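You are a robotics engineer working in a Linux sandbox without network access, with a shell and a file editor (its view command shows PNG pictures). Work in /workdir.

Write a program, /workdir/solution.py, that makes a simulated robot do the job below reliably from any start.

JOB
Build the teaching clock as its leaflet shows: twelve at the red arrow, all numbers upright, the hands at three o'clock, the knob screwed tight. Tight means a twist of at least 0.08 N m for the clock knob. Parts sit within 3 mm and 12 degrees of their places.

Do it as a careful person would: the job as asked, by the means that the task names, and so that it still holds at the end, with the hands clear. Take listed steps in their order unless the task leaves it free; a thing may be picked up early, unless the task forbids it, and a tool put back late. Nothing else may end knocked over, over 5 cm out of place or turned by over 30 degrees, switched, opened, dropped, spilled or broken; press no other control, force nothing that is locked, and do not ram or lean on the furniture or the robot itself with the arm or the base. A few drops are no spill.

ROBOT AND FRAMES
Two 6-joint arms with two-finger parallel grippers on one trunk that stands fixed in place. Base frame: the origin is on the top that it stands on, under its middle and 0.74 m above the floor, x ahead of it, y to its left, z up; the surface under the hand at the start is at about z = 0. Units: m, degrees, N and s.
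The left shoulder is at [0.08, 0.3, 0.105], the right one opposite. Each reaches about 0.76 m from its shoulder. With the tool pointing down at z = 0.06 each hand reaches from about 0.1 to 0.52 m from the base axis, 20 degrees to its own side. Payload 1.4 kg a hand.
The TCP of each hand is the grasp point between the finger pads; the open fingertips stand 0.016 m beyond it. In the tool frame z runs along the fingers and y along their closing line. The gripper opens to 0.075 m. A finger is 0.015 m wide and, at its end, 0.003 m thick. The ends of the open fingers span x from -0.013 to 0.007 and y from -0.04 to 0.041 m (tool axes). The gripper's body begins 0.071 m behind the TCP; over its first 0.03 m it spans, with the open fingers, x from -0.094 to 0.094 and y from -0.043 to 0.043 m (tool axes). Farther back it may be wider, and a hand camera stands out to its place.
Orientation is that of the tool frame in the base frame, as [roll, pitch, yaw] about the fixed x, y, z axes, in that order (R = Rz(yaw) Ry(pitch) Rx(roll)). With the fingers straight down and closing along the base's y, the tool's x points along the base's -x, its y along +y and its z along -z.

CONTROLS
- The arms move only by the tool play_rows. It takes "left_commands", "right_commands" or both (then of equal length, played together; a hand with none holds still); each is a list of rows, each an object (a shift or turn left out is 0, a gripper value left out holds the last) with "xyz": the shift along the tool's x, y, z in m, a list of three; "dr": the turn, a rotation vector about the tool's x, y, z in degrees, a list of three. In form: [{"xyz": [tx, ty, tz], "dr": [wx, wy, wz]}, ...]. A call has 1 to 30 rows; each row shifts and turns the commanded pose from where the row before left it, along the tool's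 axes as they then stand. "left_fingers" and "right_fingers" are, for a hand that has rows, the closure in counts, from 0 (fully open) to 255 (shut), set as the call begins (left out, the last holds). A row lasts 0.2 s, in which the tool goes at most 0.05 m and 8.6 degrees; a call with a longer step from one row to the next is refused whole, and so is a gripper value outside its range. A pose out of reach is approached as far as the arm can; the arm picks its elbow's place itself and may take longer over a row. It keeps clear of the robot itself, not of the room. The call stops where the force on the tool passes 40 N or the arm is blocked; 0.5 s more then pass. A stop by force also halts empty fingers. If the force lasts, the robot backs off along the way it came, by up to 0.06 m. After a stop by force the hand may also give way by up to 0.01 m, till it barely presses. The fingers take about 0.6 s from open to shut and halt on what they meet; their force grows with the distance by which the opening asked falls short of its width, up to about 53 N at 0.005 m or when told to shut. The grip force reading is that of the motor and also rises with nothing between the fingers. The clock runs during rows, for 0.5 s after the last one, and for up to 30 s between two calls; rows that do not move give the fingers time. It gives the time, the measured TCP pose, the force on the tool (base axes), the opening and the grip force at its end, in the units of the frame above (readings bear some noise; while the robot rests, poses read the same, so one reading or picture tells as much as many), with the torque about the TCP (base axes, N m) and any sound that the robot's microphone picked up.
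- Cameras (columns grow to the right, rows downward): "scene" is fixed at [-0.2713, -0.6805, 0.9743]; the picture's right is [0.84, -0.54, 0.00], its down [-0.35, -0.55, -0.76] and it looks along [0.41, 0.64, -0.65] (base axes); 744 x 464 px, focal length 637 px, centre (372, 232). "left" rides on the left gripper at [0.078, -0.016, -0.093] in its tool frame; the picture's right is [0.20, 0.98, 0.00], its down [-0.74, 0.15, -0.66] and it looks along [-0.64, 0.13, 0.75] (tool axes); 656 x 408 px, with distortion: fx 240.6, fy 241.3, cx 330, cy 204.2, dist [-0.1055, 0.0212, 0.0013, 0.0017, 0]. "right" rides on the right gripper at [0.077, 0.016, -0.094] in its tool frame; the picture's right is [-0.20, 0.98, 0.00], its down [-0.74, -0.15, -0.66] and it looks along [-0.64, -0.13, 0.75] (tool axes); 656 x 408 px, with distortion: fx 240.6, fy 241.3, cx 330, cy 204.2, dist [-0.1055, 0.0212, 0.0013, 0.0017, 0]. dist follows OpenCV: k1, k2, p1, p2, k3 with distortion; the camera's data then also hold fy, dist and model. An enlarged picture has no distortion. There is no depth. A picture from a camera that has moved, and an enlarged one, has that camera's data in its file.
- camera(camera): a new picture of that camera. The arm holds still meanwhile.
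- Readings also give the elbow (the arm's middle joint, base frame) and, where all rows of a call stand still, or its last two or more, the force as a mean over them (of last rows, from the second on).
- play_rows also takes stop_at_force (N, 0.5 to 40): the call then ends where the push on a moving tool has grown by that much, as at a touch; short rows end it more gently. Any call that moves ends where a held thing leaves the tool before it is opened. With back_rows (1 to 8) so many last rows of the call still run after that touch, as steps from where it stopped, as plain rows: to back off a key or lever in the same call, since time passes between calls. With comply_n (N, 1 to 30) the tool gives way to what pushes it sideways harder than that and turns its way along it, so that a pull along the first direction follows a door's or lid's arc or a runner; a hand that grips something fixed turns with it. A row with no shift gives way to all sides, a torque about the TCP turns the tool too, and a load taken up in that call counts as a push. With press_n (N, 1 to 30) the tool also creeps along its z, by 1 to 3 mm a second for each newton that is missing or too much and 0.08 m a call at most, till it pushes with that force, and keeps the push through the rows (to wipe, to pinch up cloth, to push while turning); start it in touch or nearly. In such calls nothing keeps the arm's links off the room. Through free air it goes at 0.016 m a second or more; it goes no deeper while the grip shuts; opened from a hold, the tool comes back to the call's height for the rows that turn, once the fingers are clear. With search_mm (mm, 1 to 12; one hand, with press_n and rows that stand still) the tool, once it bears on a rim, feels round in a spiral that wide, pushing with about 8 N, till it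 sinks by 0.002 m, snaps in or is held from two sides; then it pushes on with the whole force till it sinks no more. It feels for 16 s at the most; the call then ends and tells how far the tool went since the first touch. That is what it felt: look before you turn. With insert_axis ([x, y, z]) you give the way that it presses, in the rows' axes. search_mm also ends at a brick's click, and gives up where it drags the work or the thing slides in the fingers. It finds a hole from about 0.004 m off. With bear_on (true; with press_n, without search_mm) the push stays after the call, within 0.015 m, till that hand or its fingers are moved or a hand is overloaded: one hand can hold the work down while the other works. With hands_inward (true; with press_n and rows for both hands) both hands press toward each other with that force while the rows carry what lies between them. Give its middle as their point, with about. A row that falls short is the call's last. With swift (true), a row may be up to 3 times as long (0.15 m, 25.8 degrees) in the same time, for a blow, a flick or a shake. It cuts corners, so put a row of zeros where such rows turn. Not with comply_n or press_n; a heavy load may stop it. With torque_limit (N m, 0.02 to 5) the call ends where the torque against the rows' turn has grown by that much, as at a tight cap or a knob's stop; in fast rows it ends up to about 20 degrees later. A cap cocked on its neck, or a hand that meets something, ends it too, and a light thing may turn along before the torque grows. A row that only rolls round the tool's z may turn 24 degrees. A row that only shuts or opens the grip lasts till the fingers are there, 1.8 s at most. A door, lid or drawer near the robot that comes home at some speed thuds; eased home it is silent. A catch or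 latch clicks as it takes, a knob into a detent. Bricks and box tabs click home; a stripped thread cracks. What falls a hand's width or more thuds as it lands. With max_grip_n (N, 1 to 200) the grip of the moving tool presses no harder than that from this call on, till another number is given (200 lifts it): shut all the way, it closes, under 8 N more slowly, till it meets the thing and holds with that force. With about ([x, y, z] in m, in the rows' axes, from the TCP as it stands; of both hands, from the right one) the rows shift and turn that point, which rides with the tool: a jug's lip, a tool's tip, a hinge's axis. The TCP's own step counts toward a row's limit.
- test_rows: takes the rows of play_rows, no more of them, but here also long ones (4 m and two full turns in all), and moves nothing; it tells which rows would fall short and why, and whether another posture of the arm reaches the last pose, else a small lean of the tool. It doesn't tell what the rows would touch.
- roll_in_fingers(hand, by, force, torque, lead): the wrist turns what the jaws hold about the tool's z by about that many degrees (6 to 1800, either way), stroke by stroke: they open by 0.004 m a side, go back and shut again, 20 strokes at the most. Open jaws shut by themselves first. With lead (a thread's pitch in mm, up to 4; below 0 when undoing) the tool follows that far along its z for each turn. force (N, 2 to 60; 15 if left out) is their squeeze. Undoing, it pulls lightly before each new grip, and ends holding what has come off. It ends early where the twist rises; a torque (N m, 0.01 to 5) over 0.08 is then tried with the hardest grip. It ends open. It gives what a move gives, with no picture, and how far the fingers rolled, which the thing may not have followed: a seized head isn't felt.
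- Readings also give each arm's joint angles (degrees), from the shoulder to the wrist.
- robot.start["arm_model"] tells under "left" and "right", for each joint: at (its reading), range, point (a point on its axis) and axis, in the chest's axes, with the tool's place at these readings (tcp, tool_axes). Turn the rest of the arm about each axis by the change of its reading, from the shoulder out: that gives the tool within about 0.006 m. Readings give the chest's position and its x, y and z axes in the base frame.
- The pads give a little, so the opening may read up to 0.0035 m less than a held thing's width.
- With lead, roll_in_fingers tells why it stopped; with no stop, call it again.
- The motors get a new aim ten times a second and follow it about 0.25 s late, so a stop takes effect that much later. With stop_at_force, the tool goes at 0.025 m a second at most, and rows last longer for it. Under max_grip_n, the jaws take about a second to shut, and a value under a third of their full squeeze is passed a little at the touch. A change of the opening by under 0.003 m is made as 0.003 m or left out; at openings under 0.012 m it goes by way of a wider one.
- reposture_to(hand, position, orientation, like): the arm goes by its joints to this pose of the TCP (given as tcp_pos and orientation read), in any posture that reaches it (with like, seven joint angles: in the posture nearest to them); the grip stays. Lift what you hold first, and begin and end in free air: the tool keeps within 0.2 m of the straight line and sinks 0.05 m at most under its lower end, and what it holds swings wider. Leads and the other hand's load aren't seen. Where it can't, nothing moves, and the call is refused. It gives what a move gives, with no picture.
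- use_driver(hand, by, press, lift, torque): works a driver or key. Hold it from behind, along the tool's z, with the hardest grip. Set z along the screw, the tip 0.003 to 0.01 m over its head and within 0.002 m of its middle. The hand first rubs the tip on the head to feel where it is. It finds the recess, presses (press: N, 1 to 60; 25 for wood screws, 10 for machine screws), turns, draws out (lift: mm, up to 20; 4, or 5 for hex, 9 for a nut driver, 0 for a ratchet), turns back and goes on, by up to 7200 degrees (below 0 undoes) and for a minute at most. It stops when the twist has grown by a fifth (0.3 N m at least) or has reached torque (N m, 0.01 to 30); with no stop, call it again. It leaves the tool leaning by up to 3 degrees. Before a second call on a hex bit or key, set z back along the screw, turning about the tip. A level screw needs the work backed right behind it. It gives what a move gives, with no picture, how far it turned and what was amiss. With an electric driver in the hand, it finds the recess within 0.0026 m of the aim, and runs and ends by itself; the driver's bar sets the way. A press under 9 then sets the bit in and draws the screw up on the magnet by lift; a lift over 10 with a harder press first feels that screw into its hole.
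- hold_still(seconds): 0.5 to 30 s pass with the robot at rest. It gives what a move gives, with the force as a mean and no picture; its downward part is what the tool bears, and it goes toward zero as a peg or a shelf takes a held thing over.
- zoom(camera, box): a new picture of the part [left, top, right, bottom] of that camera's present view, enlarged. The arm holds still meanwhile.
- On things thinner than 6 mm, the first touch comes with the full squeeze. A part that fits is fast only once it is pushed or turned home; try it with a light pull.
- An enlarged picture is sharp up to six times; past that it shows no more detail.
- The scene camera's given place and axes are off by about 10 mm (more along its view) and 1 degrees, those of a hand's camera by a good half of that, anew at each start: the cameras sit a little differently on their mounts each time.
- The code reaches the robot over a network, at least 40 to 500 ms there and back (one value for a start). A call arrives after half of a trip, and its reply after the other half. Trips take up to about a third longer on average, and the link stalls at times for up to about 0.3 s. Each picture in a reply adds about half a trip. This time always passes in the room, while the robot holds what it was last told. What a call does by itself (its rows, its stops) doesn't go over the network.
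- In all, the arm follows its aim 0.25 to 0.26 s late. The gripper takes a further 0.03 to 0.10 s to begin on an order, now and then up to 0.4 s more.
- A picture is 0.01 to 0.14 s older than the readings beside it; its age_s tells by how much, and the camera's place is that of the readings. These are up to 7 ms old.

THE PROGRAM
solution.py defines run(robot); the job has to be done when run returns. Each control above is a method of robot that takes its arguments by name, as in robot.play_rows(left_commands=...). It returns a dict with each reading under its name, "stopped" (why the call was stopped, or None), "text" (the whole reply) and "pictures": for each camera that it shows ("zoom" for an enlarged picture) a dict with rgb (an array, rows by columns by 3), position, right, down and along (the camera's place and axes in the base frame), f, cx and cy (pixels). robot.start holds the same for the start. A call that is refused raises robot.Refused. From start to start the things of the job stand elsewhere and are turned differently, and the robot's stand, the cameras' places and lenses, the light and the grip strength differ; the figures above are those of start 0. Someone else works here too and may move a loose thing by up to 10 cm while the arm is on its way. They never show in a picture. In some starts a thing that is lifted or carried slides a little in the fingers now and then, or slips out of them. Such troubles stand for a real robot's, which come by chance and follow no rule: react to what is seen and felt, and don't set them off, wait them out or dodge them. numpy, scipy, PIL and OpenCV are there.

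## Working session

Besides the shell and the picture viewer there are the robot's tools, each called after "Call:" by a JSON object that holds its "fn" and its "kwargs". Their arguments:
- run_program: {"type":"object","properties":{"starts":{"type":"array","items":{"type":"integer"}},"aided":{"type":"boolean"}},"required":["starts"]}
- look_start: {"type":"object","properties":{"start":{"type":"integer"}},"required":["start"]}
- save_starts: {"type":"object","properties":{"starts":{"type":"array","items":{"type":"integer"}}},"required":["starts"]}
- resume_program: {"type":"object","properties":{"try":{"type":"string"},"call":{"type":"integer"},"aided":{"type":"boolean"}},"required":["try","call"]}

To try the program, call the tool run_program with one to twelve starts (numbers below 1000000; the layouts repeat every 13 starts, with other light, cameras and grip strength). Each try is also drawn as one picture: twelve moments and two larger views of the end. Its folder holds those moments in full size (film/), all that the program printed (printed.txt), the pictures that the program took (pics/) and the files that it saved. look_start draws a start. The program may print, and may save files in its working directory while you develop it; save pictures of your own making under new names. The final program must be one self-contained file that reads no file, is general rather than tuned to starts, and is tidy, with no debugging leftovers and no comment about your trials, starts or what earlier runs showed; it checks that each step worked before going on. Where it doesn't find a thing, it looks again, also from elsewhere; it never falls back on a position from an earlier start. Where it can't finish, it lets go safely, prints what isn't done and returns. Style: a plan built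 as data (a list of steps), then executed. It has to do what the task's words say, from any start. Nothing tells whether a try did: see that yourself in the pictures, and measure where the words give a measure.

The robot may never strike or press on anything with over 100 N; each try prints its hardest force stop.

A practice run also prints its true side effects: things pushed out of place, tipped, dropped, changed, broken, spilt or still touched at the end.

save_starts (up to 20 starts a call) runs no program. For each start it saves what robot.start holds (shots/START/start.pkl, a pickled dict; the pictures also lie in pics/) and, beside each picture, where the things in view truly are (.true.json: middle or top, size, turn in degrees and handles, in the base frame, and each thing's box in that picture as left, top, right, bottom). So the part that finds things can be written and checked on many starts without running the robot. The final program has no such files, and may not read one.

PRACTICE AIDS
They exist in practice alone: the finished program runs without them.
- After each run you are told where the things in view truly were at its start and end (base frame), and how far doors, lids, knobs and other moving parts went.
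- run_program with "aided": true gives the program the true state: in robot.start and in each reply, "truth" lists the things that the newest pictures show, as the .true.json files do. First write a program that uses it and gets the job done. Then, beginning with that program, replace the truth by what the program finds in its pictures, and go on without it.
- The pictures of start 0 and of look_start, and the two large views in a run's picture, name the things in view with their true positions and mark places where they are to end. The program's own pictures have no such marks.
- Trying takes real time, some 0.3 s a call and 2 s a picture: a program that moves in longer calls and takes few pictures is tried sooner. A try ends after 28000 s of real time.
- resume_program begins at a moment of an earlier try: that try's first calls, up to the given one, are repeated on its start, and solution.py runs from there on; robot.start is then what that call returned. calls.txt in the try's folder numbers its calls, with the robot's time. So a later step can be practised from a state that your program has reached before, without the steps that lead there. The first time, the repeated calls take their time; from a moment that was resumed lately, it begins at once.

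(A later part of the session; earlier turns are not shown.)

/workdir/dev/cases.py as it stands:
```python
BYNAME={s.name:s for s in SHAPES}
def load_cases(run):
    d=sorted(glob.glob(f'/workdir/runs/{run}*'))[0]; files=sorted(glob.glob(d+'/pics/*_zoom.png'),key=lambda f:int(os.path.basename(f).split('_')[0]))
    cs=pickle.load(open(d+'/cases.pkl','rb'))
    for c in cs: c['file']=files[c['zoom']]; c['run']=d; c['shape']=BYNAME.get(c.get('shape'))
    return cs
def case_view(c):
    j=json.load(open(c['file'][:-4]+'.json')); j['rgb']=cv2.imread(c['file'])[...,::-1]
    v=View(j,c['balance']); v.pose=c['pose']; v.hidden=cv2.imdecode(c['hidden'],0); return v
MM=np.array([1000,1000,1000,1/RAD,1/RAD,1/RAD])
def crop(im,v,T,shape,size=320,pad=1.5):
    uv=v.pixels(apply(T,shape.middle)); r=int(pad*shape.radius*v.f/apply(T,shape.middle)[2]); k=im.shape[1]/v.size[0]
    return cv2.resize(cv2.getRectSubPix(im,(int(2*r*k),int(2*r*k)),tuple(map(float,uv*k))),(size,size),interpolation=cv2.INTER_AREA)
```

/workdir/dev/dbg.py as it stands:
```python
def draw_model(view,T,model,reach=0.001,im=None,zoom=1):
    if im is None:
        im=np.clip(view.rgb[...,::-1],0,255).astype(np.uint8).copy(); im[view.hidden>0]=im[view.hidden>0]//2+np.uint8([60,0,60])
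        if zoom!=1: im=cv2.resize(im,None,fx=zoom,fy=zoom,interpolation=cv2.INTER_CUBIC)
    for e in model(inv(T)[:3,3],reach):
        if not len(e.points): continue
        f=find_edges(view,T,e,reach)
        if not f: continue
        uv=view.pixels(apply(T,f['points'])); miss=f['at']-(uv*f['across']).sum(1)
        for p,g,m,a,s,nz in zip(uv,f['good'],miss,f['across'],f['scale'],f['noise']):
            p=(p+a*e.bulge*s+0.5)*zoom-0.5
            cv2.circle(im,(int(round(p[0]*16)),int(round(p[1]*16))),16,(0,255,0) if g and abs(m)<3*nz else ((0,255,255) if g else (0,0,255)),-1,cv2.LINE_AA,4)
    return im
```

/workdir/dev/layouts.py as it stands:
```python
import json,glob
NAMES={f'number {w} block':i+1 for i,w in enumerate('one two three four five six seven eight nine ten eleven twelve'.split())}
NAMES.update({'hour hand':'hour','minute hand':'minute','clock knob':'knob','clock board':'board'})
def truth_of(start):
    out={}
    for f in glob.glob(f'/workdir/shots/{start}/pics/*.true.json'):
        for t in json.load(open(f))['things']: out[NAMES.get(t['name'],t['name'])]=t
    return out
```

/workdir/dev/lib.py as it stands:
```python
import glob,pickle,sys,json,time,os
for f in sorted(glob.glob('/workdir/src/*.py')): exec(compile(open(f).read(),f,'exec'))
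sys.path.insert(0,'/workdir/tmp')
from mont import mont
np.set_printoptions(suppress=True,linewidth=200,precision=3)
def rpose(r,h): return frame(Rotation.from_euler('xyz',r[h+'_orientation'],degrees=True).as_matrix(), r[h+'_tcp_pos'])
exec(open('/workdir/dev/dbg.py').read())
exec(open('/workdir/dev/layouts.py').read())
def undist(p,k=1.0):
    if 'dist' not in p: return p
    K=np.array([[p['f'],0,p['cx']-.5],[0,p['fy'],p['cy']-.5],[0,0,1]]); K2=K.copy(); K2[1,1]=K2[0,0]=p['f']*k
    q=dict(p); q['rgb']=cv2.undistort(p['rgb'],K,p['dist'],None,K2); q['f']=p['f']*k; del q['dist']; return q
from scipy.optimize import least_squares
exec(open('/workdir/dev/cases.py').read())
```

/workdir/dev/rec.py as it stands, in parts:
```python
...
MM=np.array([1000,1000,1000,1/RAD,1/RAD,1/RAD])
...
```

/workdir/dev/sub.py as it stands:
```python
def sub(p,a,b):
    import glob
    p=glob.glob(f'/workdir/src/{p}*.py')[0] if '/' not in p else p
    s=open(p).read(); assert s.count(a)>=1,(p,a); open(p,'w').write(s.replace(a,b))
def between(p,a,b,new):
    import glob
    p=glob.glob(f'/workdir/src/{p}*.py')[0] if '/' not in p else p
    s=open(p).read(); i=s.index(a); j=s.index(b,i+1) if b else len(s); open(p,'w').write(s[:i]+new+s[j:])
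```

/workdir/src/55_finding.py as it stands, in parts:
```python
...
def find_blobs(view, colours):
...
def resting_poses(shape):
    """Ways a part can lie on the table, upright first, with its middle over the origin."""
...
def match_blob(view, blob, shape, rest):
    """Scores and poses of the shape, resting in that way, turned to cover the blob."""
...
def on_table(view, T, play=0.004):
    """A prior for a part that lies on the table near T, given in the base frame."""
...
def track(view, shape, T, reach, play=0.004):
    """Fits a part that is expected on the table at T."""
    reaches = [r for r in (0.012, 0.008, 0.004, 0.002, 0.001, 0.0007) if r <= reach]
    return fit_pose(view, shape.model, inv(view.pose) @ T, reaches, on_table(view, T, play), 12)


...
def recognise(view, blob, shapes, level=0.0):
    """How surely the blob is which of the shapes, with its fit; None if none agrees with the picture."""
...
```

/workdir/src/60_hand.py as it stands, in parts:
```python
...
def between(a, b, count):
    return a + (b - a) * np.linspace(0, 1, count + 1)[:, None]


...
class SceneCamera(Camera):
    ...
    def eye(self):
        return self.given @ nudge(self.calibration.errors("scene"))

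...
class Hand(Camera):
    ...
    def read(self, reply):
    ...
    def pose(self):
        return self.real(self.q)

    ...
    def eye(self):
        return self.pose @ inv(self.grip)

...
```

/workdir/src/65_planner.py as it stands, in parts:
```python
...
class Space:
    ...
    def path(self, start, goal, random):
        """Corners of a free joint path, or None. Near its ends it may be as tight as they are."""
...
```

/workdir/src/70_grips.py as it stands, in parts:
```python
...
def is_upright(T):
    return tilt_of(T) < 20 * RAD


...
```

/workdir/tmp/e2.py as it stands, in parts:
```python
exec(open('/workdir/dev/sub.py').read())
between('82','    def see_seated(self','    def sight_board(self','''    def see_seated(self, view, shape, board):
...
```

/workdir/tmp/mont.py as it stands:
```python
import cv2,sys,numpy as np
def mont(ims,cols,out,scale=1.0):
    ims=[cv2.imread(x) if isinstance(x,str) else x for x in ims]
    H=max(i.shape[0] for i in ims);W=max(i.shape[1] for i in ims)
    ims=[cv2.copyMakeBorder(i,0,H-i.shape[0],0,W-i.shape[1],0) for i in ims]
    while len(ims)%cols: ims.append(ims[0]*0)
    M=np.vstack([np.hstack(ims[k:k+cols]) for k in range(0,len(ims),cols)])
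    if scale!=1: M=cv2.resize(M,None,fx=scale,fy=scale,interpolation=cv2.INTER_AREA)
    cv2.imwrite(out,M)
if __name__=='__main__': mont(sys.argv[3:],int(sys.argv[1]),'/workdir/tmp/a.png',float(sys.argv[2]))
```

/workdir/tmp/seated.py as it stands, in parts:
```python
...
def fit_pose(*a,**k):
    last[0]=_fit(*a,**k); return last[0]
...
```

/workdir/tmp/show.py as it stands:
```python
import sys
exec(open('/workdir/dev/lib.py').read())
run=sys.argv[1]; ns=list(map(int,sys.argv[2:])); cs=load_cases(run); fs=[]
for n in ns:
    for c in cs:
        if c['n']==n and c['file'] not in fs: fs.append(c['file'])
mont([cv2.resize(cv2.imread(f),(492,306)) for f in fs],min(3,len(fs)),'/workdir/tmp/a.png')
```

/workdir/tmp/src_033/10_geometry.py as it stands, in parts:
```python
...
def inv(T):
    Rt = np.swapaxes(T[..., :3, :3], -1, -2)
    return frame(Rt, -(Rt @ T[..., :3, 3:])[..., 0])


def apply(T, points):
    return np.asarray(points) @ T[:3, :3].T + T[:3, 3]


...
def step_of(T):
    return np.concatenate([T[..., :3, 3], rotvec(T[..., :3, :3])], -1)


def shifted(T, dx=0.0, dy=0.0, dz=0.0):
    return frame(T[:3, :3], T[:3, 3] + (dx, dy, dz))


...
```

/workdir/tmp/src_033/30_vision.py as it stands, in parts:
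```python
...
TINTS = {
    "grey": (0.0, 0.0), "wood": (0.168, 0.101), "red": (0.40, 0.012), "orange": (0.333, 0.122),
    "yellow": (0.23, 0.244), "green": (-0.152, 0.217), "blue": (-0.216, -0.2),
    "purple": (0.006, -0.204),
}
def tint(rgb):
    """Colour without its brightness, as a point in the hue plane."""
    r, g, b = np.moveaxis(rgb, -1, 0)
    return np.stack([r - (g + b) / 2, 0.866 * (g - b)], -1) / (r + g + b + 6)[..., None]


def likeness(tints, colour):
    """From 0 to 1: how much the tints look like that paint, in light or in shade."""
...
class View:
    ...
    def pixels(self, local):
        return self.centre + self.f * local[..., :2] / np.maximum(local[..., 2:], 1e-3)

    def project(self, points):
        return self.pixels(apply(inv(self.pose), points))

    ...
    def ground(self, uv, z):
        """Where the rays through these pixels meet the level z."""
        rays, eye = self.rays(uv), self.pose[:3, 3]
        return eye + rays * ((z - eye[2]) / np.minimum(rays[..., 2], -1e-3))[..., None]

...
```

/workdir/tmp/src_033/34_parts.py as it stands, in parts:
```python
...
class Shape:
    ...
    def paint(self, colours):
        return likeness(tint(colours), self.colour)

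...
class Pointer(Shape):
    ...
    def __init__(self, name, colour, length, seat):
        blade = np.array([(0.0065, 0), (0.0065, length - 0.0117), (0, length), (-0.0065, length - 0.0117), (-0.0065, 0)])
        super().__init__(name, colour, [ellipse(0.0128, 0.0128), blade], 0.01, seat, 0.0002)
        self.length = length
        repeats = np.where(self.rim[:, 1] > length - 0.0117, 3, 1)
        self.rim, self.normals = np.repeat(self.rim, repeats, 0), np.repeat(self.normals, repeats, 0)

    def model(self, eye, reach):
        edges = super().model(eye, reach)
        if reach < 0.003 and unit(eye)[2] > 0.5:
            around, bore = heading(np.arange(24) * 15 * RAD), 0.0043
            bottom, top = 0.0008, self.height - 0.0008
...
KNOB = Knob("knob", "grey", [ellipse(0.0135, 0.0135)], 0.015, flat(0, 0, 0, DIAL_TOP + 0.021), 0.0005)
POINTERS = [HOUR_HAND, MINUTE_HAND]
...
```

```bash
cd /workdir && python tmp/show.py 035_start31 365 369 375 378 401 404 410 413 428; sed -n 1,178p src/55_finding.py; sed -n '/^def recognise/,$p' src/55_finding.py
```

```text
# ---------------------------------------------------------------------------
# Finding the board and the parts without knowing where they are
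# ---------------------------------------------------------------------------

TABLE_GREY = 110


def white_balance(views, table):
    """Gains that make a middle grey of the table, or of the commonest dull colour ahead of the robot."""
    colours, seen = map(np.array, zip(*[from_above(view, MAP, 0) for view in views]))
    colours = colours[seen & (table if (seen & table).sum() > 150 else norm(MAP - (0.25, 0)) < 0.36)]
    if len(colours) < 150:
        return np.ones(3)
    colours = colours[colours.sum(1) > 0.7 * np.median(colours.sum(1))]
    tints, middle, grey = tint(colours), np.zeros(2), TABLE_GREY * np.ones(3)
    for width in (0.2, 0.12, 0.08, 0.05, 0.03, 0.02):
        near = norm(tints - middle) < width
        if near.sum() < 40:
            break
        middle, grey = np.median(tints[near], 0), np.median(colours[near], 0)
    return TABLE_GREY / grey


def from_above(view, grid, z):
    """The picture laid out on a level grid, and where it is seen at all."""
    local = apply(inv(view.pose), lift(grid, z))
    uv = view.pixels(local)
    return view.read(uv), view.visible(uv) & (local[..., 2] > 0.03)


def spot_board(view):
    """Likely poses of the board: a ring of wood round a pale dial, with a red arrow on it."""
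    cell = 0.005
    grid = np.stack(np.meshgrid(np.arange(-0.1, 0.85, cell), np.arange(-0.7, 0.8, cell), indexing="ij"), -1)
    colours, seen = from_above(view, grid, BOARD_TOP)
    plain = is_plain(colours)
    pale = plain & (colours.mean(-1) > 1.15 * TABLE_GREY)
    radius = cell * norm(np.stack(np.mgrid[-30:31, -30:31], -1))
    score = 0
    for sign, inner, outer in ((~plain, 0.074, 0.119), (pale, 0.015, 0.062), (plain, 0.132, 0.15)):
        ring = np.float32((radius > inner) & (radius < outer))
        score = score + cv2.filter2D(np.float32(seen * (2.0 * sign - 1)), -1, ring / ring.sum())
    wood = cv2.filter2D(np.float32(seen & is_wood(colours)), -1, np.float32(abs(radius - 0.095) < 0.025))
    score[wood < 100] = 0
    if score.max() < 1.0:
        return []
    centre = grid.reshape(-1, 2)[score.argmax()]
    angles = np.arange(120) * 3 * RAD
    colours, seen = from_above(view, centre + heading(angles)[:, None] * np.linspace(0.043, 0.06, 8)[:, None], DIAL_TOP)
    red = ndimage.gaussian_filter1d((likeness(tint(colours), "red") * seen).mean(1), 2, mode="wrap")
    return [flat(*centre, angles[red.argmax()] - np.pi / 2)] if red.max() > 0.1 else []


def paint_mask(view, colour):
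    smooth = cv2.GaussianBlur(view.rgb, (0, 0), 0.7)
    if colour != "grey":
        return likeness(tint(smooth), colour) > 0.5
    size = int(0.07 * view.scale(view.ground(view.size / 2, 0)))
    light = smooth.sum(-1)
    small = cv2.resize(light, None, fx=9 / max(size, 9), fy=9 / max(size, 9), interpolation=cv2.INTER_AREA)
    around = cv2.resize(ndimage.median_filter(small, 9), tuple(view.size))
    return is_plain(smooth) & (light > 1.25 * around)


class Blob:
    """A patch of one paint that is about as large as a part."""

    def __init__(self, view, colour, mask, window):
        self.colour, self.mask, self.window = colour, mask, window
        self.corner = np.array([window[1].start, window[0].start])
        self.uv = np.stack([columns, rows], 1) + self.corner
        self.middle = view.ground(self.uv.mean(0), 0.012)
        self.scale = view.scale(self.middle)
        slant = -unit(self.middle - view.pose[:3, 3]) @ view.pose[:3, 2]
        self.area = len(rows) / self.scale ** 2 * abs(slant)
        self.length = np.ptp(self.uv, axis=0).max() / self.scale
        rim = ndimage.binary_dilation(np.pad(mask, 2), iterations=2)
        self.shown = view.visible(np.argwhere(rim & ~np.pad(mask, 2))[:, ::-1] + self.corner - 2.0).mean()


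def find_blobs(view, colours):
    blobs = []
    for colour in colours:
        labels, _ = ndimage.label(paint_mask(view, colour) & (view.hidden == 0))
        for index, window in enumerate(ndimage.find_objects(labels)):
            mask = labels[window] == index + 1
            if mask.sum() < 12:
                continue
            blob = Blob(view, colour, ndimage.binary_fill_holes(mask), window)
            least, most, longest = (2e-4, 9e-4, 0.045) if colour == "grey" else (2.5e-4, 3.5e-3, 0.12)
            if least < blob.area < most and blob.length < longest and norm(blob.middle) < 1.1 and blob.scale > 0:
                blobs.append(blob)
    return blobs


def resting_poses(shape):
    """Ways a part can lie on the table, upright first, with its middle over the origin."""
    turns = [np.eye(3), turn(1, np.pi)]
    if shape in BLOCKS:
        normals = edge_normals(shape.outlines[0])
        for normal in normals[::1 if len(normals) < 8 else 4 if shape.is_round else 12]:
            turns.append(turn(1, np.pi / 2) @ turn(2, -np.arctan2(normal[1], normal[0])))
    return [frame(R, -R @ shape.middle * (1, 1, 0) - (0, 0, (shape.corners @ R[2]).min())) for R in turns]


def match_blob(view, blob, shape, rest):
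    """Scores and poses of the shape, resting in that way, turned to cover the blob."""
    size = 72
    zoom = size / (2.3 * shape.radius * blob.scale + 0.6 * blob.length * blob.scale)
    centre = blob.uv.mean(0)
    grid = centre + (np.stack(np.mgrid[:size, :size][::-1], -1) - size / 2) / zoom
    body = view.read(grid - blob.corner + 1, np.pad(np.float32(blob.mask), 1))
    if shape in BLOCKS and body.max() > 0.5:
        cv2.fillConvexPoly(body, cv2.convexHull(np.int32(np.argwhere(body > 0.5)[:, ::-1])), 1)
    light = view.read(grid, cv2.GaussianBlur(brightness(view.rgb), (0, 0), max(0.4 / zoom, 0.3)))
    core = cv2.erode(np.uint8(body > 0.5), np.ones((5, 5), np.uint8)) > 0
    plain = 1 - shape.paint(view.read(grid))
    ink = core * np.clip(plain * np.sign(shape.ink * (light - np.median(light[body > 0.5]))), 0, 1)
    ink = cv2.GaussianBlur(np.float32(ink), (0, 0), 1.0)
    shown = view.visible(grid)

    def drawn(T):
        def cells(points):
            return np.int32(16 * ((view.project(apply(T, points)) - centre) * zoom + size / 2))

        solid_part, marks = np.zeros((2, size, size), np.uint8)
        for piece in shape.pieces:
            cv2.fillConvexPoly(solid_part, cv2.convexHull(cells(piece)), 1, shift=4)
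        if shape.numeral and apply(inv(T), view.pose[:3, 3])[2] > shape.height + 0.03:
            cv2.fillPoly(marks, [cells(lift(stroke, shape.height)) for stroke in shape.numeral], 1, shift=4)
        return solid_part * shown, marks * shown

    height = apply(rest, shape.middle)[2]
    found = []
    for yaw in np.arange(0, 360, 8) * RAD:
        at = view.ground(centre, height)
        T = flat(*at[:2], yaw) @ rest
        for _ in range(1 if blob.shown > 0.95 else 3):
            moments = cv2.moments(drawn(T)[0])
            off = (np.array([moments["m10"], moments["m01"]]) / max(moments["m00"], 1) - size / 2) / zoom
            T = shifted(T, *(view.ground(centre - off, height) - at))
        solid_part, marks = drawn(T)
        score = np.minimum(solid_part, body).sum() / np.maximum(solid_part, body).sum()
        if marks.any():
            marks = cv2.GaussianBlur(np.float32(marks), (0, 0), 1.0)
            score += 0.5 * cv2.matchTemplate(ink, marks[3:-3, 3:-3], cv2.TM_CCORR_NORMED).max() - 0.4
        else:
            score -= min(6 * ink.sum() / body.sum(), 0.4) * (shape in BLOCKS)
        found.append((score, T))
    return found


def on_table(view, T, play=0.004):
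    """A prior for a part that lies on the table near T, given in the base frame."""
    tolerance = np.array([0.02, 0.02, play, 0.7 * RAD, 0.7 * RAD, 0.5])

    def prior(seen):
        now = view.pose @ seen
        return np.concatenate([now[:3, 3] - T[:3, 3], rotvec(now[:3, :3] @ T[:3, :3].T)]) / tolerance
    return prior


def track(view, shape, T, reach, play=0.004):
    """Fits a part that is expected on the table at T."""
    reaches = [r for r in (0.012, 0.008, 0.004, 0.002, 0.001, 0.0007) if r <= reach]
    return fit_pose(view, shape.model, inv(view.pose) @ T, reaches, on_table(view, T, play), 12)


def best_turn(view, shape, fit):
    """Of the turns in which a block's outline looks the same, the one that its number agrees with."""
    T = view.pose @ fit.pose
    turned = [track(view, shape, T @ flat(0, 0, 2 * np.pi * k / shape.symmetry), 0.002) for k in range(1, shape.symmetry)]
    return max([fit] + [other for other in turned if other], key=lambda found: found.support)


def recognise(view, blob, shapes, level=0.0):
    """How surely the blob is which of the shapes, with its fit; None if none agrees with the picture."""
    if blob.colour == "grey":
        fit = track(view, KNOB, flat(*view.ground(blob.uv.mean(0), level + KNOB.height)[:2], 0, level), 0.004)
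        return (fit.support + 1, KNOB, fit) if fit and fit.support > 0.6 and KNOB in shapes else None
    best = None
    for upright in (True, False):
        guesses = []
        for shape in shapes:
            rests = resting_poses(shape)
            for rest in rests[:1] if upright else rests[1:]:
                found = match_blob(view, blob, shape, shifted(rest, dz=level))
                scores = np.array([score for score, _ in found])
                peaks = np.flatnonzero(scores >= ndimage.maximum_filter1d(scores, 5, mode="wrap"))
                guesses += [(scores[k], shape, found[k][1]) for k in peaks]
        for score, shape, T in sorted(guesses, key=lambda guess: -guess[0])[:4]:
            fit = track(view, shape, T, 0.004)
            if fit and score > 0.5 and fit.support > 0.6:
                merit = fit.support + score - (0 if upright else 1.15 - blob.shown)
                if not best or merit > best[0]:
                    best = merit, shape, fit
        if best and best[0] > 1.65:
            break
    return best
```

View /workdir/tmp/a.png

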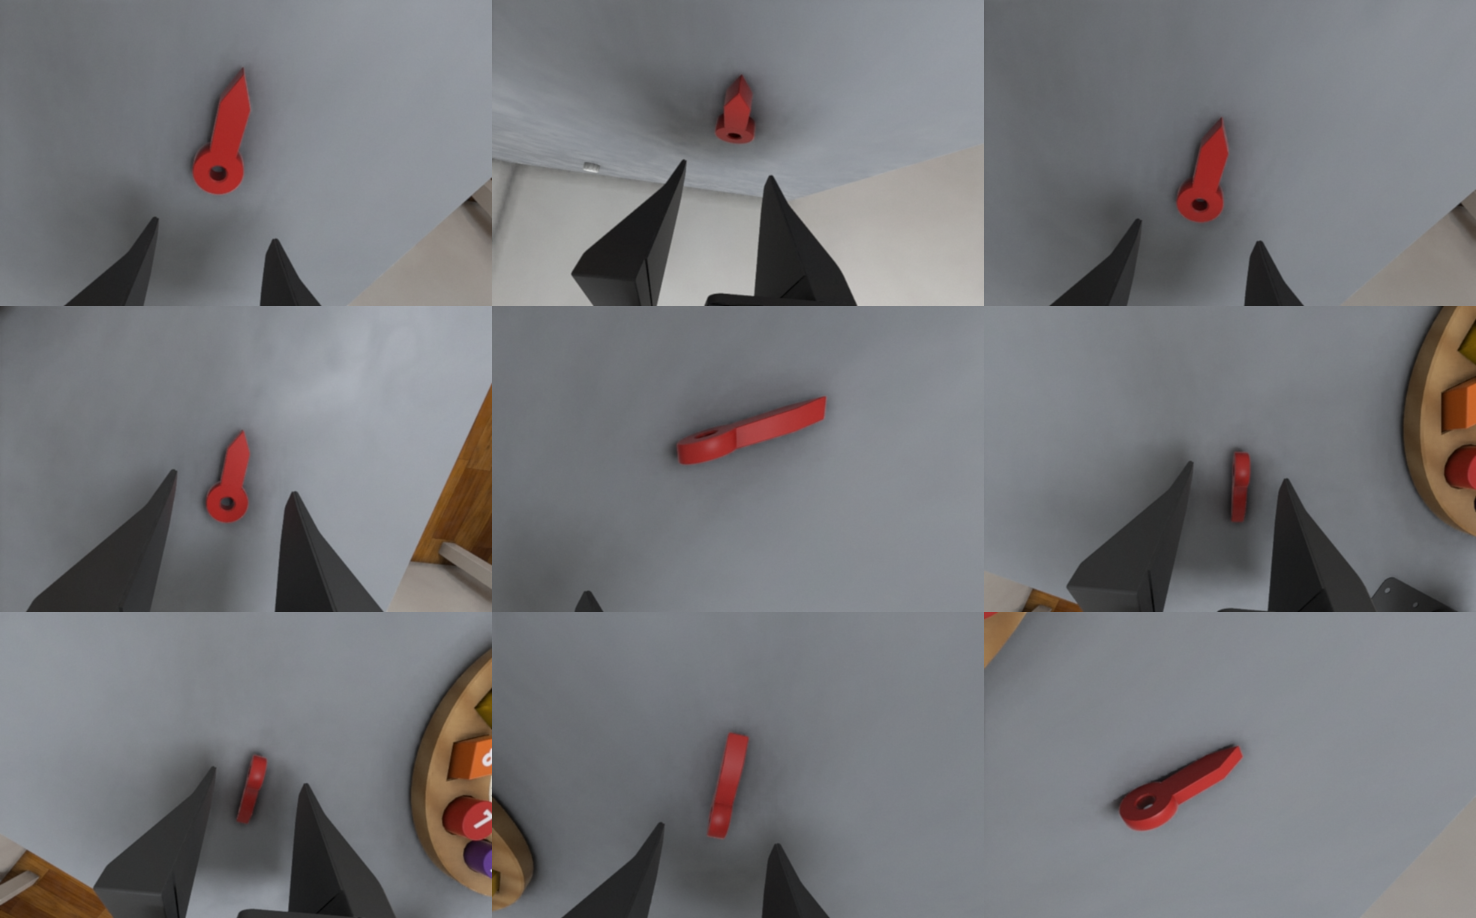

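```bash
cd /workdir && grep -h STOPPED runs/*/trace.txt | sed 's/^\[[0-9]*\] //' | cut -c1-110 | sed 's/[0-9.]\+/N/g' | sort | uniq -c | sort -rn | head; cat > tmp/q.py <<'E'
exec(open('/workdir/dev/lib.py').read())
cs=load_cases('035_start31'); ims=[]
for c in cs:
    if c['n'] in (365,375) and c['kind']=='part':
        v=case_view(c); s=c['shape']; print(c['n'],step_of(c['T'])*MM)
        f=track(v,s,c['T'],0.008); print(' first',f and (f.support,f.count,step_of(v.pose@f.pose)*MM))
        if f: ims.append(crop(draw_model(v,f.pose,s.model,zoom=2),v,f.pose,s,400))
        for b in find_blobs(v,['red']):
            found=match_blob(v,b,s,np.eye(4)@resting_poses(s)[0]); sc,T=max(found,key=lambda x:x[0])
            f=track(v,s,T,0.004); print('  match',sc,f.support,f.count,step_of(v.pose@f.pose)*MM)
            ims.append(crop(draw_model(v,f.pose,s.model,zoom=2),v,f.pose,s,400))
            f=fit_pose(v,s.model,f.pose,[0.002,0.001,0.0007],None,12); print('  free',f.support,f.count,step_of(v.pose@f.pose)*MM)
            ims.append(crop(draw_model(v,f.pose,s.model,zoom=2),v,f.pose,s,400))
mont(ims,3,'/workdir/tmp/a.png')
E
python tmp/q.py
```

```text
    101 STOPPED stopped in row N (left hand): the torque grew by the amount asked; the commanded pose is now the measu
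     33 STOPPED stopped in row N (left hand): the torque grew by the amount asked; the commanded pose is now the meas
     16 STOPPED stopped in row N (right hand): the torque grew by the amount asked; the commanded pose is now the meas
     16 STOPPED stopped in row N (left hand): the force on the tool changed by as much as was asked; the commanded pos
      4 STOPPED stopped in row N (right hand): the torque grew by the amount asked; the commanded pose is now the mea
      4 STOPPED stopped in row N (left hand): the force on the tool changed by as much as was asked; the commanded po
      4 STOPPED stopped in row N (left hand): it sank and bears again, or is held from two sides; the commanded pose i
      3 STOPPED stopped in row N (right hand): it sank and bears again, or is held from two sides; the commanded pose 
      1 STOPPED the arm has no room for the strokes
      1 STOPPED stopped in row N (right hand): the arm was blocked; the commanded pose is now the measured one
365 [ 92.169 583.748   0.849  -0.035  -0.136 177.128]
 first (np.float64(0.4476154712730004), 72, array([ 95.491, 569.693,   2.391,   0.177,  -0.215, 178.443]))
  match 0.8691345 0.8839182414192055 135 [ 95.278 569.44   -5.389   0.479   0.202 175.559]
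  free 0.7295208655332303 152 [ 95.75  565.632  -0.381  -1.681  -1.331 176.62 ]
375 [ 94.999 564.036  -0.775   0.078  -0.63  176.526]
 first (np.float64(0.763271162123386), 153, array([ 96.173, 569.682,  -4.462,   0.5  ,  -0.348, 173.232]))
  match 0.87549514 0.7687861271676301 153 [ 96.16  569.364  -4.118   0.399   0.298 173.298]
  free 0.8123111782477341 129 [ 95.755 569.861  -4.656   8.232   1.312 174.004]
```

View /workdir/tmp/a.png

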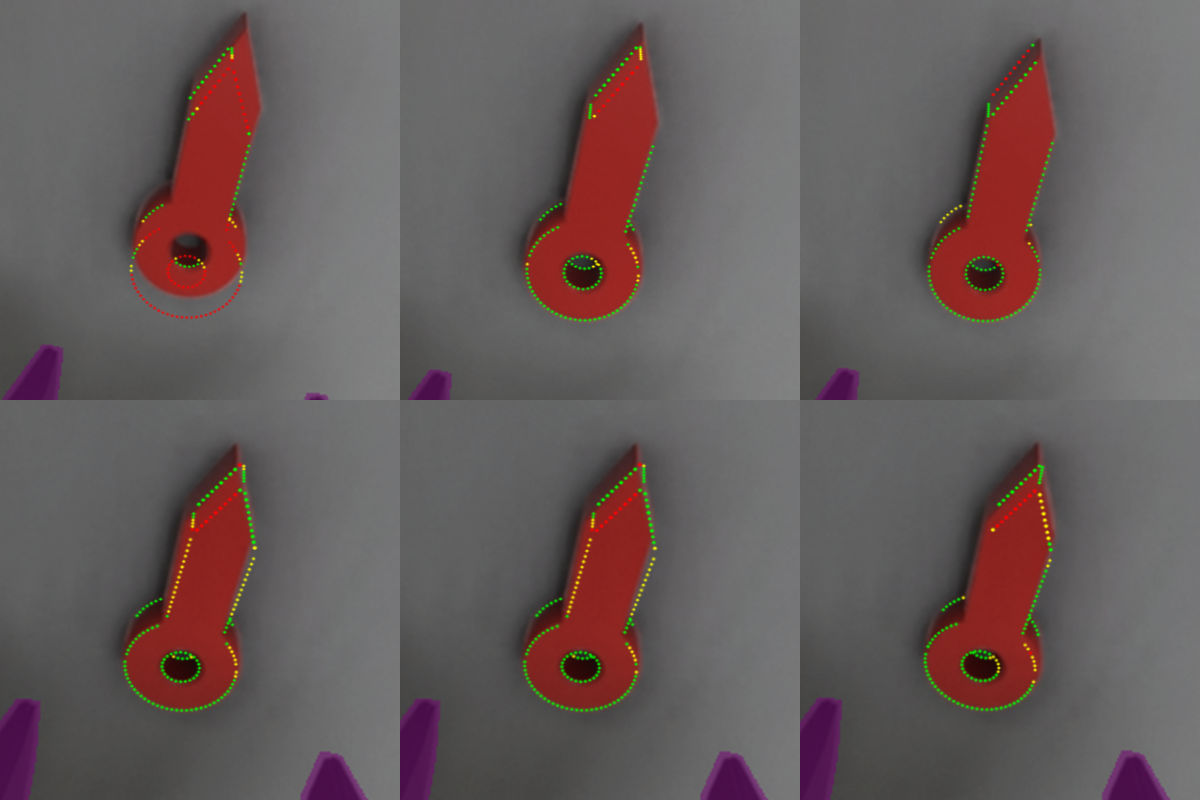

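```bash
cd /workdir && cat > tmp/ptr.py <<'E'
exec(open('/workdir/dev/lib.py').read())
import functools
from multiprocessing import Pool
def job(d):
    out=[]
    for c in load_cases(os.path.basename(d)):
        if c['kind']!='part' or (c['shape'] not in POINTERS)==(sys.argv[1]=='p') or c['shape'] is KNOB or not is_upright(c['T']): continue
        v=case_view(c); s=c['shape']
        f=track(v,s,c['T'],0.008)
        if f: out.append((os.path.basename(d),c['n'],s.name,f.support,f.count,(v.pose@f.pose)[2,3]*1000,f.scatter*1000))
        else: out.append((os.path.basename(d),c['n'],s.name,0,0,0,0))
    return out
ds=[d for r in sys.argv[2:] for d in sorted(glob.glob(f'/workdir/runs/{r}*')) if os.path.exists(d+'/cases.pkl')]
rows=sum(Pool(4).map(job,ds),[])
a=np.array([r[3:] for r in rows]); print(len(a),'support',np.percentile(a[:,0],[5,10,25,50]),'<0.8:',(a[:,0]<0.8).sum())
g=a[a[:,0]>0.8]; print('z',np.percentile(g[:,2],[0,2,10,50,90,98,100]))
for r in rows:
    if r[3]<0.8 or abs(r[5]+1)>3.5: print(*r[:3],np.array(r[3:]))
E
nproc; python tmp/ptr.py p 026 033 034 035_start28 035_start30 035_start32 | head -50
```

```text
2
228 support [0.225 0.308 0.879 0.941] <0.8: 50
z [-5.107 -2.766 -2.065 -0.498  1.514  3.196  3.765]
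026_start11 373 hour hand [  0.95  155.      3.765   0.179]
026_start11 375 hour hand [  0.922 154.      2.687   0.172]
026_start2 1032 hour hand [  0.823 159.     -5.107   0.27 ]
033_start0 392 minute hand [  0.958 171.      2.532   0.214]
033_start22 588 minute hand [  0.873 148.      3.532   0.279]
033_start3 362 hour hand [ 0.251 38.    -1.933  0.361]
033_start4 631 minute hand [  0.986 292.      2.922   0.184]
033_start4 634 minute hand [  0.985 287.      3.313   0.175]
033_start4 638 minute hand [  0.985 287.      3.268   0.172]
033_start4 642 minute hand [  0.907 166.      3.135   0.175]
033_start4 645 minute hand [  0.985 289.      2.859   0.175]
033_start4 652 minute hand [  0.987 290.      2.701   0.16 ]
034_start22 152 minute hand [ 0.76  64.    -1.717  0.145]
034_start22 158 minute hand [ 0.775 71.    -1.582  0.191]
034_start22 167 minute hand [ 0.702 70.    -1.807  0.181]
034_start22 190 minute hand [ 0.764 75.    -1.586  0.202]
034_start4 533 hour hand [  0.421 102.      0.229   0.223]
034_start4 548 hour hand [  0.43  105.      0.352   0.184]
034_start4 550 hour hand [ 0.248 48.    -7.608  0.317]
034_start4 594 minute hand [0 0 0 0]
034_start4 601 minute hand [  0.382 100.     -0.651   0.298]
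034_start4 604 minute hand [  0.786 218.     -1.998   0.207]
034_start4 608 minute hand [ 0.33  67.    -1.164  0.404]
034_start4 615 minute hand [ 0.356 77.    -2.438  0.367]
034_start4 622 minute hand [ 0.316 61.    -3.796  0.498]
034_start4 629 minute hand [ 0.299 55.    -3.607  0.493]
034_start4 642 minute hand [0 0 0 0]
034_start4 652 minute hand [  0.337 104.     -3.114   0.376]
034_start4 669 minute hand [  0.647 172.     -0.55    0.213]
034_start4 676 minute hand [ 0.318 68.    -3.314  0.47 ]
034_start4 683 minute hand [ 0.31  65.    -2.221  0.408]
034_start4 686 minute hand [  0.758 101.     -1.382   0.165]
034_start4 690 minute hand [ 0.324 64.    -2.709  0.471]
034_start4 697 minute hand [ 0.302 64.    -2.322  0.388]
034_start4 704 minute hand [ 0.335 76.    -2.47   0.398]
034_start4 735 minute hand [  0.371 114.     -1.092   0.307]
034_start4 742 minute hand [  0.525 155.      3.107   0.251]
035_start30 526 minute hand [ 0.45  66.     0.968  0.318]
035_start30 540 minute hand [ 0.354 92.    -1.359  0.456]
035_start30 543 minute hand [  0.727 130.     -2.297   0.219]
035_start30 547 minute hand [ 0.305 64.    -2.767  0.421]
035_start30 554 minute hand [ 0.265 62.    -7.167  0.448]
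035_start30 557 minute hand [  0.783 131.     -1.969   0.26 ]
035_start30 561 minute hand [ 0.341 60.    -0.144  0.423]
035_start30 574 minute hand [ 0.284 83.    -1.495  0.333]
035_start30 581 minute hand [ 0.22  66.     0.141  0.398]
035_start30 595 minute hand [ 0.339 98.    -2.185  0.391]
035_start30 602 minute hand [ 0.223 68.     4.321  0.374]
```

```bash
cd /workdir && cp -r src tmp/src_035 && cat > tmp/q.py <<'E'
exec(open('/workdir/dev/lib.py').read())
cs=load_cases('035_start31'); ims=[]
for c in cs:
    if c['n'] in (375,) and c['kind']=='part':
        v=case_view(c); s=c['shape']
        f=track(v,s,c['T'],0.008)
        a=v.pixels(apply(f.pose,np.array([0.003,0.038,0.01]))); b=v.pixels(apply(f.pose,np.array([0.003,0.052,0.0])))
        line=between(a,b,16); col=v.read(line); print(np.c_[col.round(),tint(col)@TINTS['red']/0.16,s.paint(col)])
E
python tmp/q.py; sed -n 28,62p src/34_parts.py
```

```text
[[133.     53.     52.      0.821   1.   ]
 [121.     74.     73.      0.432   0.328]
 [ 99.     75.     76.      0.23    0.   ]
 [ 82.     73.     75.      0.083   0.   ]
 [ 79.     77.     78.      0.022   0.   ]
 [ 81.     79.     81.      0.009   0.   ]
 [ 82.     80.     81.      0.017   0.   ]
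 [ 85.     83.     84.      0.014   0.   ]
 [ 87.     83.     86.      0.019   0.   ]
 [ 87.     85.     86.      0.012   0.   ]
 [ 91.     88.     90.      0.017   0.   ]
 [ 95.     93.     95.      0.013   0.   ]
 [100.     97.     99.      0.014   0.   ]
 [102.    100.    101.      0.008   0.   ]
 [103.    102.    103.     -0.001   0.   ]
 [103.    102.    104.      0.002   0.   ]
 [105.    105.    106.     -0.      0.   ]]
            points, normals = samples(outline, 0.0012, 0.0008)
            free = np.all([beyond(points, o) > 0.001 for o in outlines if o is not outline] + [points[:, 0] < 1], 0)
            rim.append(np.stack([points - rounding * normals, normals])[:, free])
        self.rim, self.normals = np.concatenate(rim, 1)
        self.uprights = [corner for o in outlines if len(o) <= 6
                         for corner in zip(grown(o, -0.3 * rounding), np.roll(edge_normals(o), 1, 0), edge_normals(o))
                         if norm(corner[0]) > 0.012]

    @staticmethod
    def turns_that_fit(outline):
        return max(n for n in (1, 2, 4, 6) if beyond(outline @ turn(2, 2 * np.pi / n)[:2, :2], outline).max() < 1e-4)

    def paint(self, colours):
        return likeness(tint(colours), self.colour)

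    def model(self, eye, reach):
        """From afar the outline of the paint; from near by every edge, as glare and shade spoil the colour."""
        def against_background(inner, outer):
            return (self.paint(inner) > 0.5) & (self.paint(outer) < 0.5)

        def painted(inner, outer):
            return self.paint(inner) > 0.3

        def in_view(points):
            at_top = points[:, :2] + (eye - points)[:, :2] * (top - points[:, 2:]) / max(eye[2], 2 * top)
            return np.all([beyond(at_top, outline) > -r for outline in self.outlines], 0)

        r, top = self.rounding, self.height - self.rounding
        facing = (unit(eye - lift(self.rim, top))[:, :2] * self.normals).sum(1)
        overlook = unit(eye - (0, 0, top))[2]
        far, near = facing < 0, facing > 0.06
        foot = (facing > 0.2 * (reach < 0.003)) & in_view(lift(self.rim + r * self.normals, r))
        if reach >= 0.003:
            return [level_edges(self.rim[side], self.normals[side], z, self.paint, against_background, bulge=r)
                    for side, z in ((far, top), (foot, r))]
```

```bash
cd /workdir && cat > tmp/e3.py <<'E'
exec(open('/workdir/dev/sub.py').read())
sub('34','''        self.rim, self.normals = np.repeat(self.rim, repeats, 0), np.repeat(self.normals, repeats, 0)
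''','''        self.rim, self.normals = np.repeat(self.rim, repeats, 0), np.repeat(self.normals, repeats, 0)

    def paint(self, colours):
        """Its narrow sides are seen at a slant, and look paler than its face."""
        return likeness(1.8 * tint(colours), self.colour)
''')
E
python tmp/e3.py; python tmp/ptr.py p 026 033 034 035_start28 035_start30 035_start32 | grep -v "034_start4\|035_start30"; python tmp/ptr.py p 035_start31 | head -8
```

```text
228 support [0.235 0.323 0.884 0.945] <0.8: 48
z [-5.544 -2.763 -2.038 -0.468  1.644  3.181  3.769]
026_start11 373 hour hand [  0.95  155.      3.769   0.179]
026_start2 1032 hour hand [  0.884 168.     -5.544   0.321]
026_start2 1066 minute hand [  0.866 167.      2.562   0.356]
033_start0 392 minute hand [  0.958 171.      2.531   0.214]
033_start22 588 minute hand [  0.873 148.      3.471   0.28 ]
033_start3 362 hour hand [ 0.279 42.    -1.106  0.409]
033_start4 631 minute hand [  0.986 292.      2.931   0.184]
033_start4 634 minute hand [  0.985 287.      3.306   0.175]
033_start4 638 minute hand [  0.984 286.      3.201   0.163]
033_start4 642 minute hand [  0.912 168.      3.167   0.18 ]
033_start4 645 minute hand [  0.985 289.      2.829   0.175]
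033_start4 652 minute hand [  0.987 290.      2.703   0.16 ]
034_start22 152 minute hand [ 0.727 62.    -1.678  0.136]
034_start22 158 minute hand [ 0.767 69.    -1.611  0.154]
034_start22 167 minute hand [ 0.723 70.    -1.807  0.187]
034_start22 190 minute hand [ 0.764 75.    -1.593  0.203]
9 support [0.308 0.319 0.331 0.383] <0.8: 7
z [-0.76  -0.725 -0.586  0.11   0.806  0.945  0.98 ]
035_start31 365 hour hand [ 0.449 71.     2.338  0.306]
035_start31 413 hour hand [ 0.331 71.    -4.365  0.377]
035_start31 431 hour hand [ 0.383 99.     1.582  0.428]
035_start31 684 hour hand [ 0.325 67.    -7.186  0.402]
035_start31 714 hour hand [ 0.388 86.    -8.203  0.399]
035_start31 861 hour hand [ 0.351 77.    -6.641  0.368]
```

```bash
cd /workdir && cat > tmp/q.py <<'E'
exec(open('/workdir/dev/lib.py').read())
ims=[]
for run,n in (('035_start31',365),('035_start31',375),('026_start2',1032),('026_start2',1066),('026_start11',373),('034_start22',152)):
  for c in load_cases(run):
    if c['n']==n and c['kind']=='part':
        v=case_view(c); s=c['shape']
        f=track(v,s,c['T'],0.008)
        if f.support<0.6:
            b=find_blobs(v,[s.colour])[0]; f=recognise(v,b,[s])[2]
        print(run,n,f.support,f.count,step_of(v.pose@f.pose)*MM)
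        ims.append(crop(draw_model(v,f.pose,s.model,zoom=2),v,f.pose,s,400))
mont(ims,3,'/workdir/tmp/a.png')
E
python tmp/q.py
```

```text
035_start31 365 0.8839182414192055 135 [ 95.271 569.455  -5.408   0.466   0.206 175.593]
035_start31 375 0.958075100255195 205 [ 96.508 564.444   0.98   -0.036  -0.734 176.379]
026_start2 1032 0.8841838581252263 168 [404.22  510.562  -5.544  -0.153  -0.567 148.936]
026_start2 1066 0.8658587547012119 167 [  59.058  -64.011    2.562   -0.338    0.306 -130.247]
026_start11 373 0.9499582985821518 155 [ 152.56   549.86     3.769    0.027    0.286 -177.653]
034_start22 152 0.7272727272727273 62 [131.728  62.548  -1.678   0.313   0.733  99.529]
```

View /workdir/tmp/a.png

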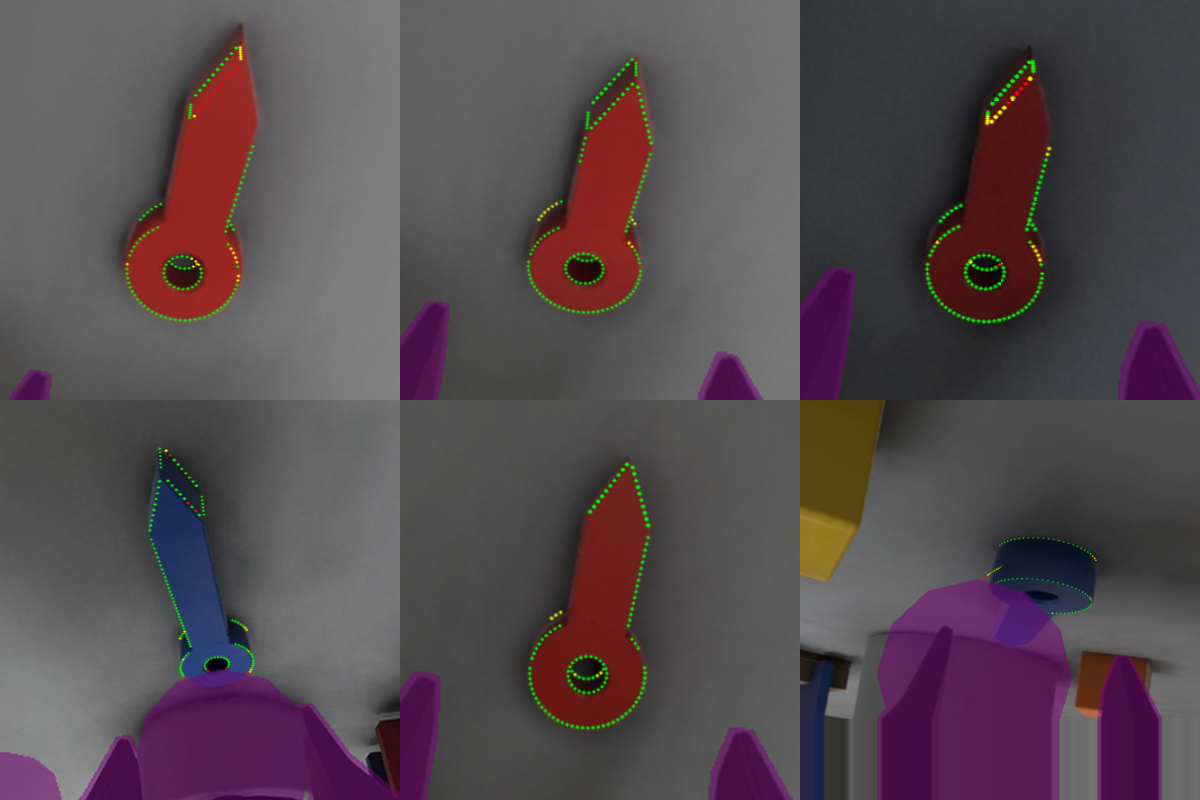

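```bash
cd /workdir && cat > tmp/e4.py <<'E'
exec(open('/workdir/dev/sub.py').read())
between('55','def track(view','def best_turn','''def track(view, shape, T, reach, play=0.004):
    """Fits a part that is expected on the table at T; once more from table level if it seems sunk in."""
    reaches = [r for r in (0.012, 0.008, 0.004, 0.002, 0.001, 0.0007) if r <= reach]
    fit = fit_pose(view, shape.model, inv(view.pose) @ T, reaches, on_table(view, T, play), 12)
    depth = -apply(view.pose @ fit.pose, shape.corners)[:, 2].min() if fit else 0.0
    if depth > 0.003:
        T = view.pose @ fit.pose
        T = shifted(T, *view.ground(view.project(T[:3, 3]), T[2, 3] + depth) - T[:3, 3])
        raised = fit_pose(view, shape.model, inv(view.pose) @ T, reaches[-3:], on_table(view, T, play), 12)
        return raised if raised and raised.support > fit.support else fit
    return fit


''')
E
python tmp/e4.py; python tmp/q.py; python tmp/ptr.py p 026 033 034 035_start28 035_start30 035_start32 | head -2; grep -n "play" src/55_finding.py src/82*.py | head
```

```text
035_start31 365 0.8839182414192055 135 [ 95.271 569.455  -5.408   0.466   0.206 175.593]
035_start31 375 0.958075100255195 205 [ 96.508 564.444   0.98   -0.036  -0.734 176.379]
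026_start2 1032 0.8841838581252263 168 [404.22  510.562  -5.544  -0.153  -0.567 148.936]
026_start2 1066 0.8658587547012119 167 [  59.058  -64.011    2.562   -0.338    0.306 -130.247]
026_start11 373 0.9499582985821518 155 [ 152.56   549.86     3.769    0.027    0.286 -177.653]
034_start22 152 0.7272727272727273 62 [131.728  62.548  -1.678   0.313   0.733  99.529]
228 support [0.235 0.323 0.884 0.945] <0.8: 48
z [-5.544 -2.763 -2.038 -0.468  1.644  3.181  3.769]
src/55_finding.py:156:def on_table(view, T, play=0.004):
src/55_finding.py:158:    tolerance = np.array([0.02, 0.02, play, 0.7 * RAD, 0.7 * RAD, 0.5])
src/55_finding.py:166:def track(view, shape, T, reach, play=0.004):
src/55_finding.py:169:    fit = fit_pose(view, shape.model, inv(view.pose) @ T, reaches, on_table(view, T, play), 12)
src/55_finding.py:174:        raised = fit_pose(view, shape.model, inv(view.pose) @ T, reaches[-3:], on_table(view, T, play), 12)
```

```bash
cd /workdir && cat > tmp/q2.py <<'E'
exec(open('/workdir/dev/lib.py').read())
ims=[]
for run,n in (('035_start31',365),('026_start2',1032)):
  for c in load_cases(run):
    if c['n']==n and c['kind']=='part':
        v=case_view(c); s=c['shape']
        f=track(v,s,c['T'],0.008)
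        if f.support<0.6:
            b=find_blobs(v,[s.colour])[0]; f=recognise(v,b,[s])[2]
        T=v.pose@f.pose
        for z in (-0.002,0,0.002):
            T2=shifted(T,*v.ground(v.project(T[:3,3]),z)-T[:3,3])
            g=fit_pose(v,s.model,inv(v.pose)@T2,[0.002,0.001,0.0007],on_table(v,T2),12)
            print(run,n,z,g.support,g.count,step_of(v.pose@g.pose)*MM)
            ims.append(crop(draw_model(v,g.pose,s.model,zoom=2),v,g.pose,s,400))
mont(ims,3,'/workdir/tmp/a.png')
E
python tmp/q2.py
```

```text
035_start31 365 -0.002 0.8684920940994986 132 [ 95.249 569.432  -5.382   0.864   0.396 175.632]
035_start31 365 0 0.8839182414192055 135 [ 95.266 569.34   -5.255   0.903   0.398 175.578]
035_start31 365 0.002 0.8877747782491322 136 [ 95.28  569.262  -5.145   0.952   0.398 175.515]
026_start2 1032 -0.002 0.8324285197249366 138 [404.619 511.838  -7.421   0.043  -0.51  149.803]
026_start2 1032 0 0.8519724936663047 146 [404.529 511.499  -6.925   0.109  -0.544 149.576]
026_start2 1032 0.002 0.7937024972855592 155 [403.881 509.642  -4.152  -0.02   -0.497 148.402]
```

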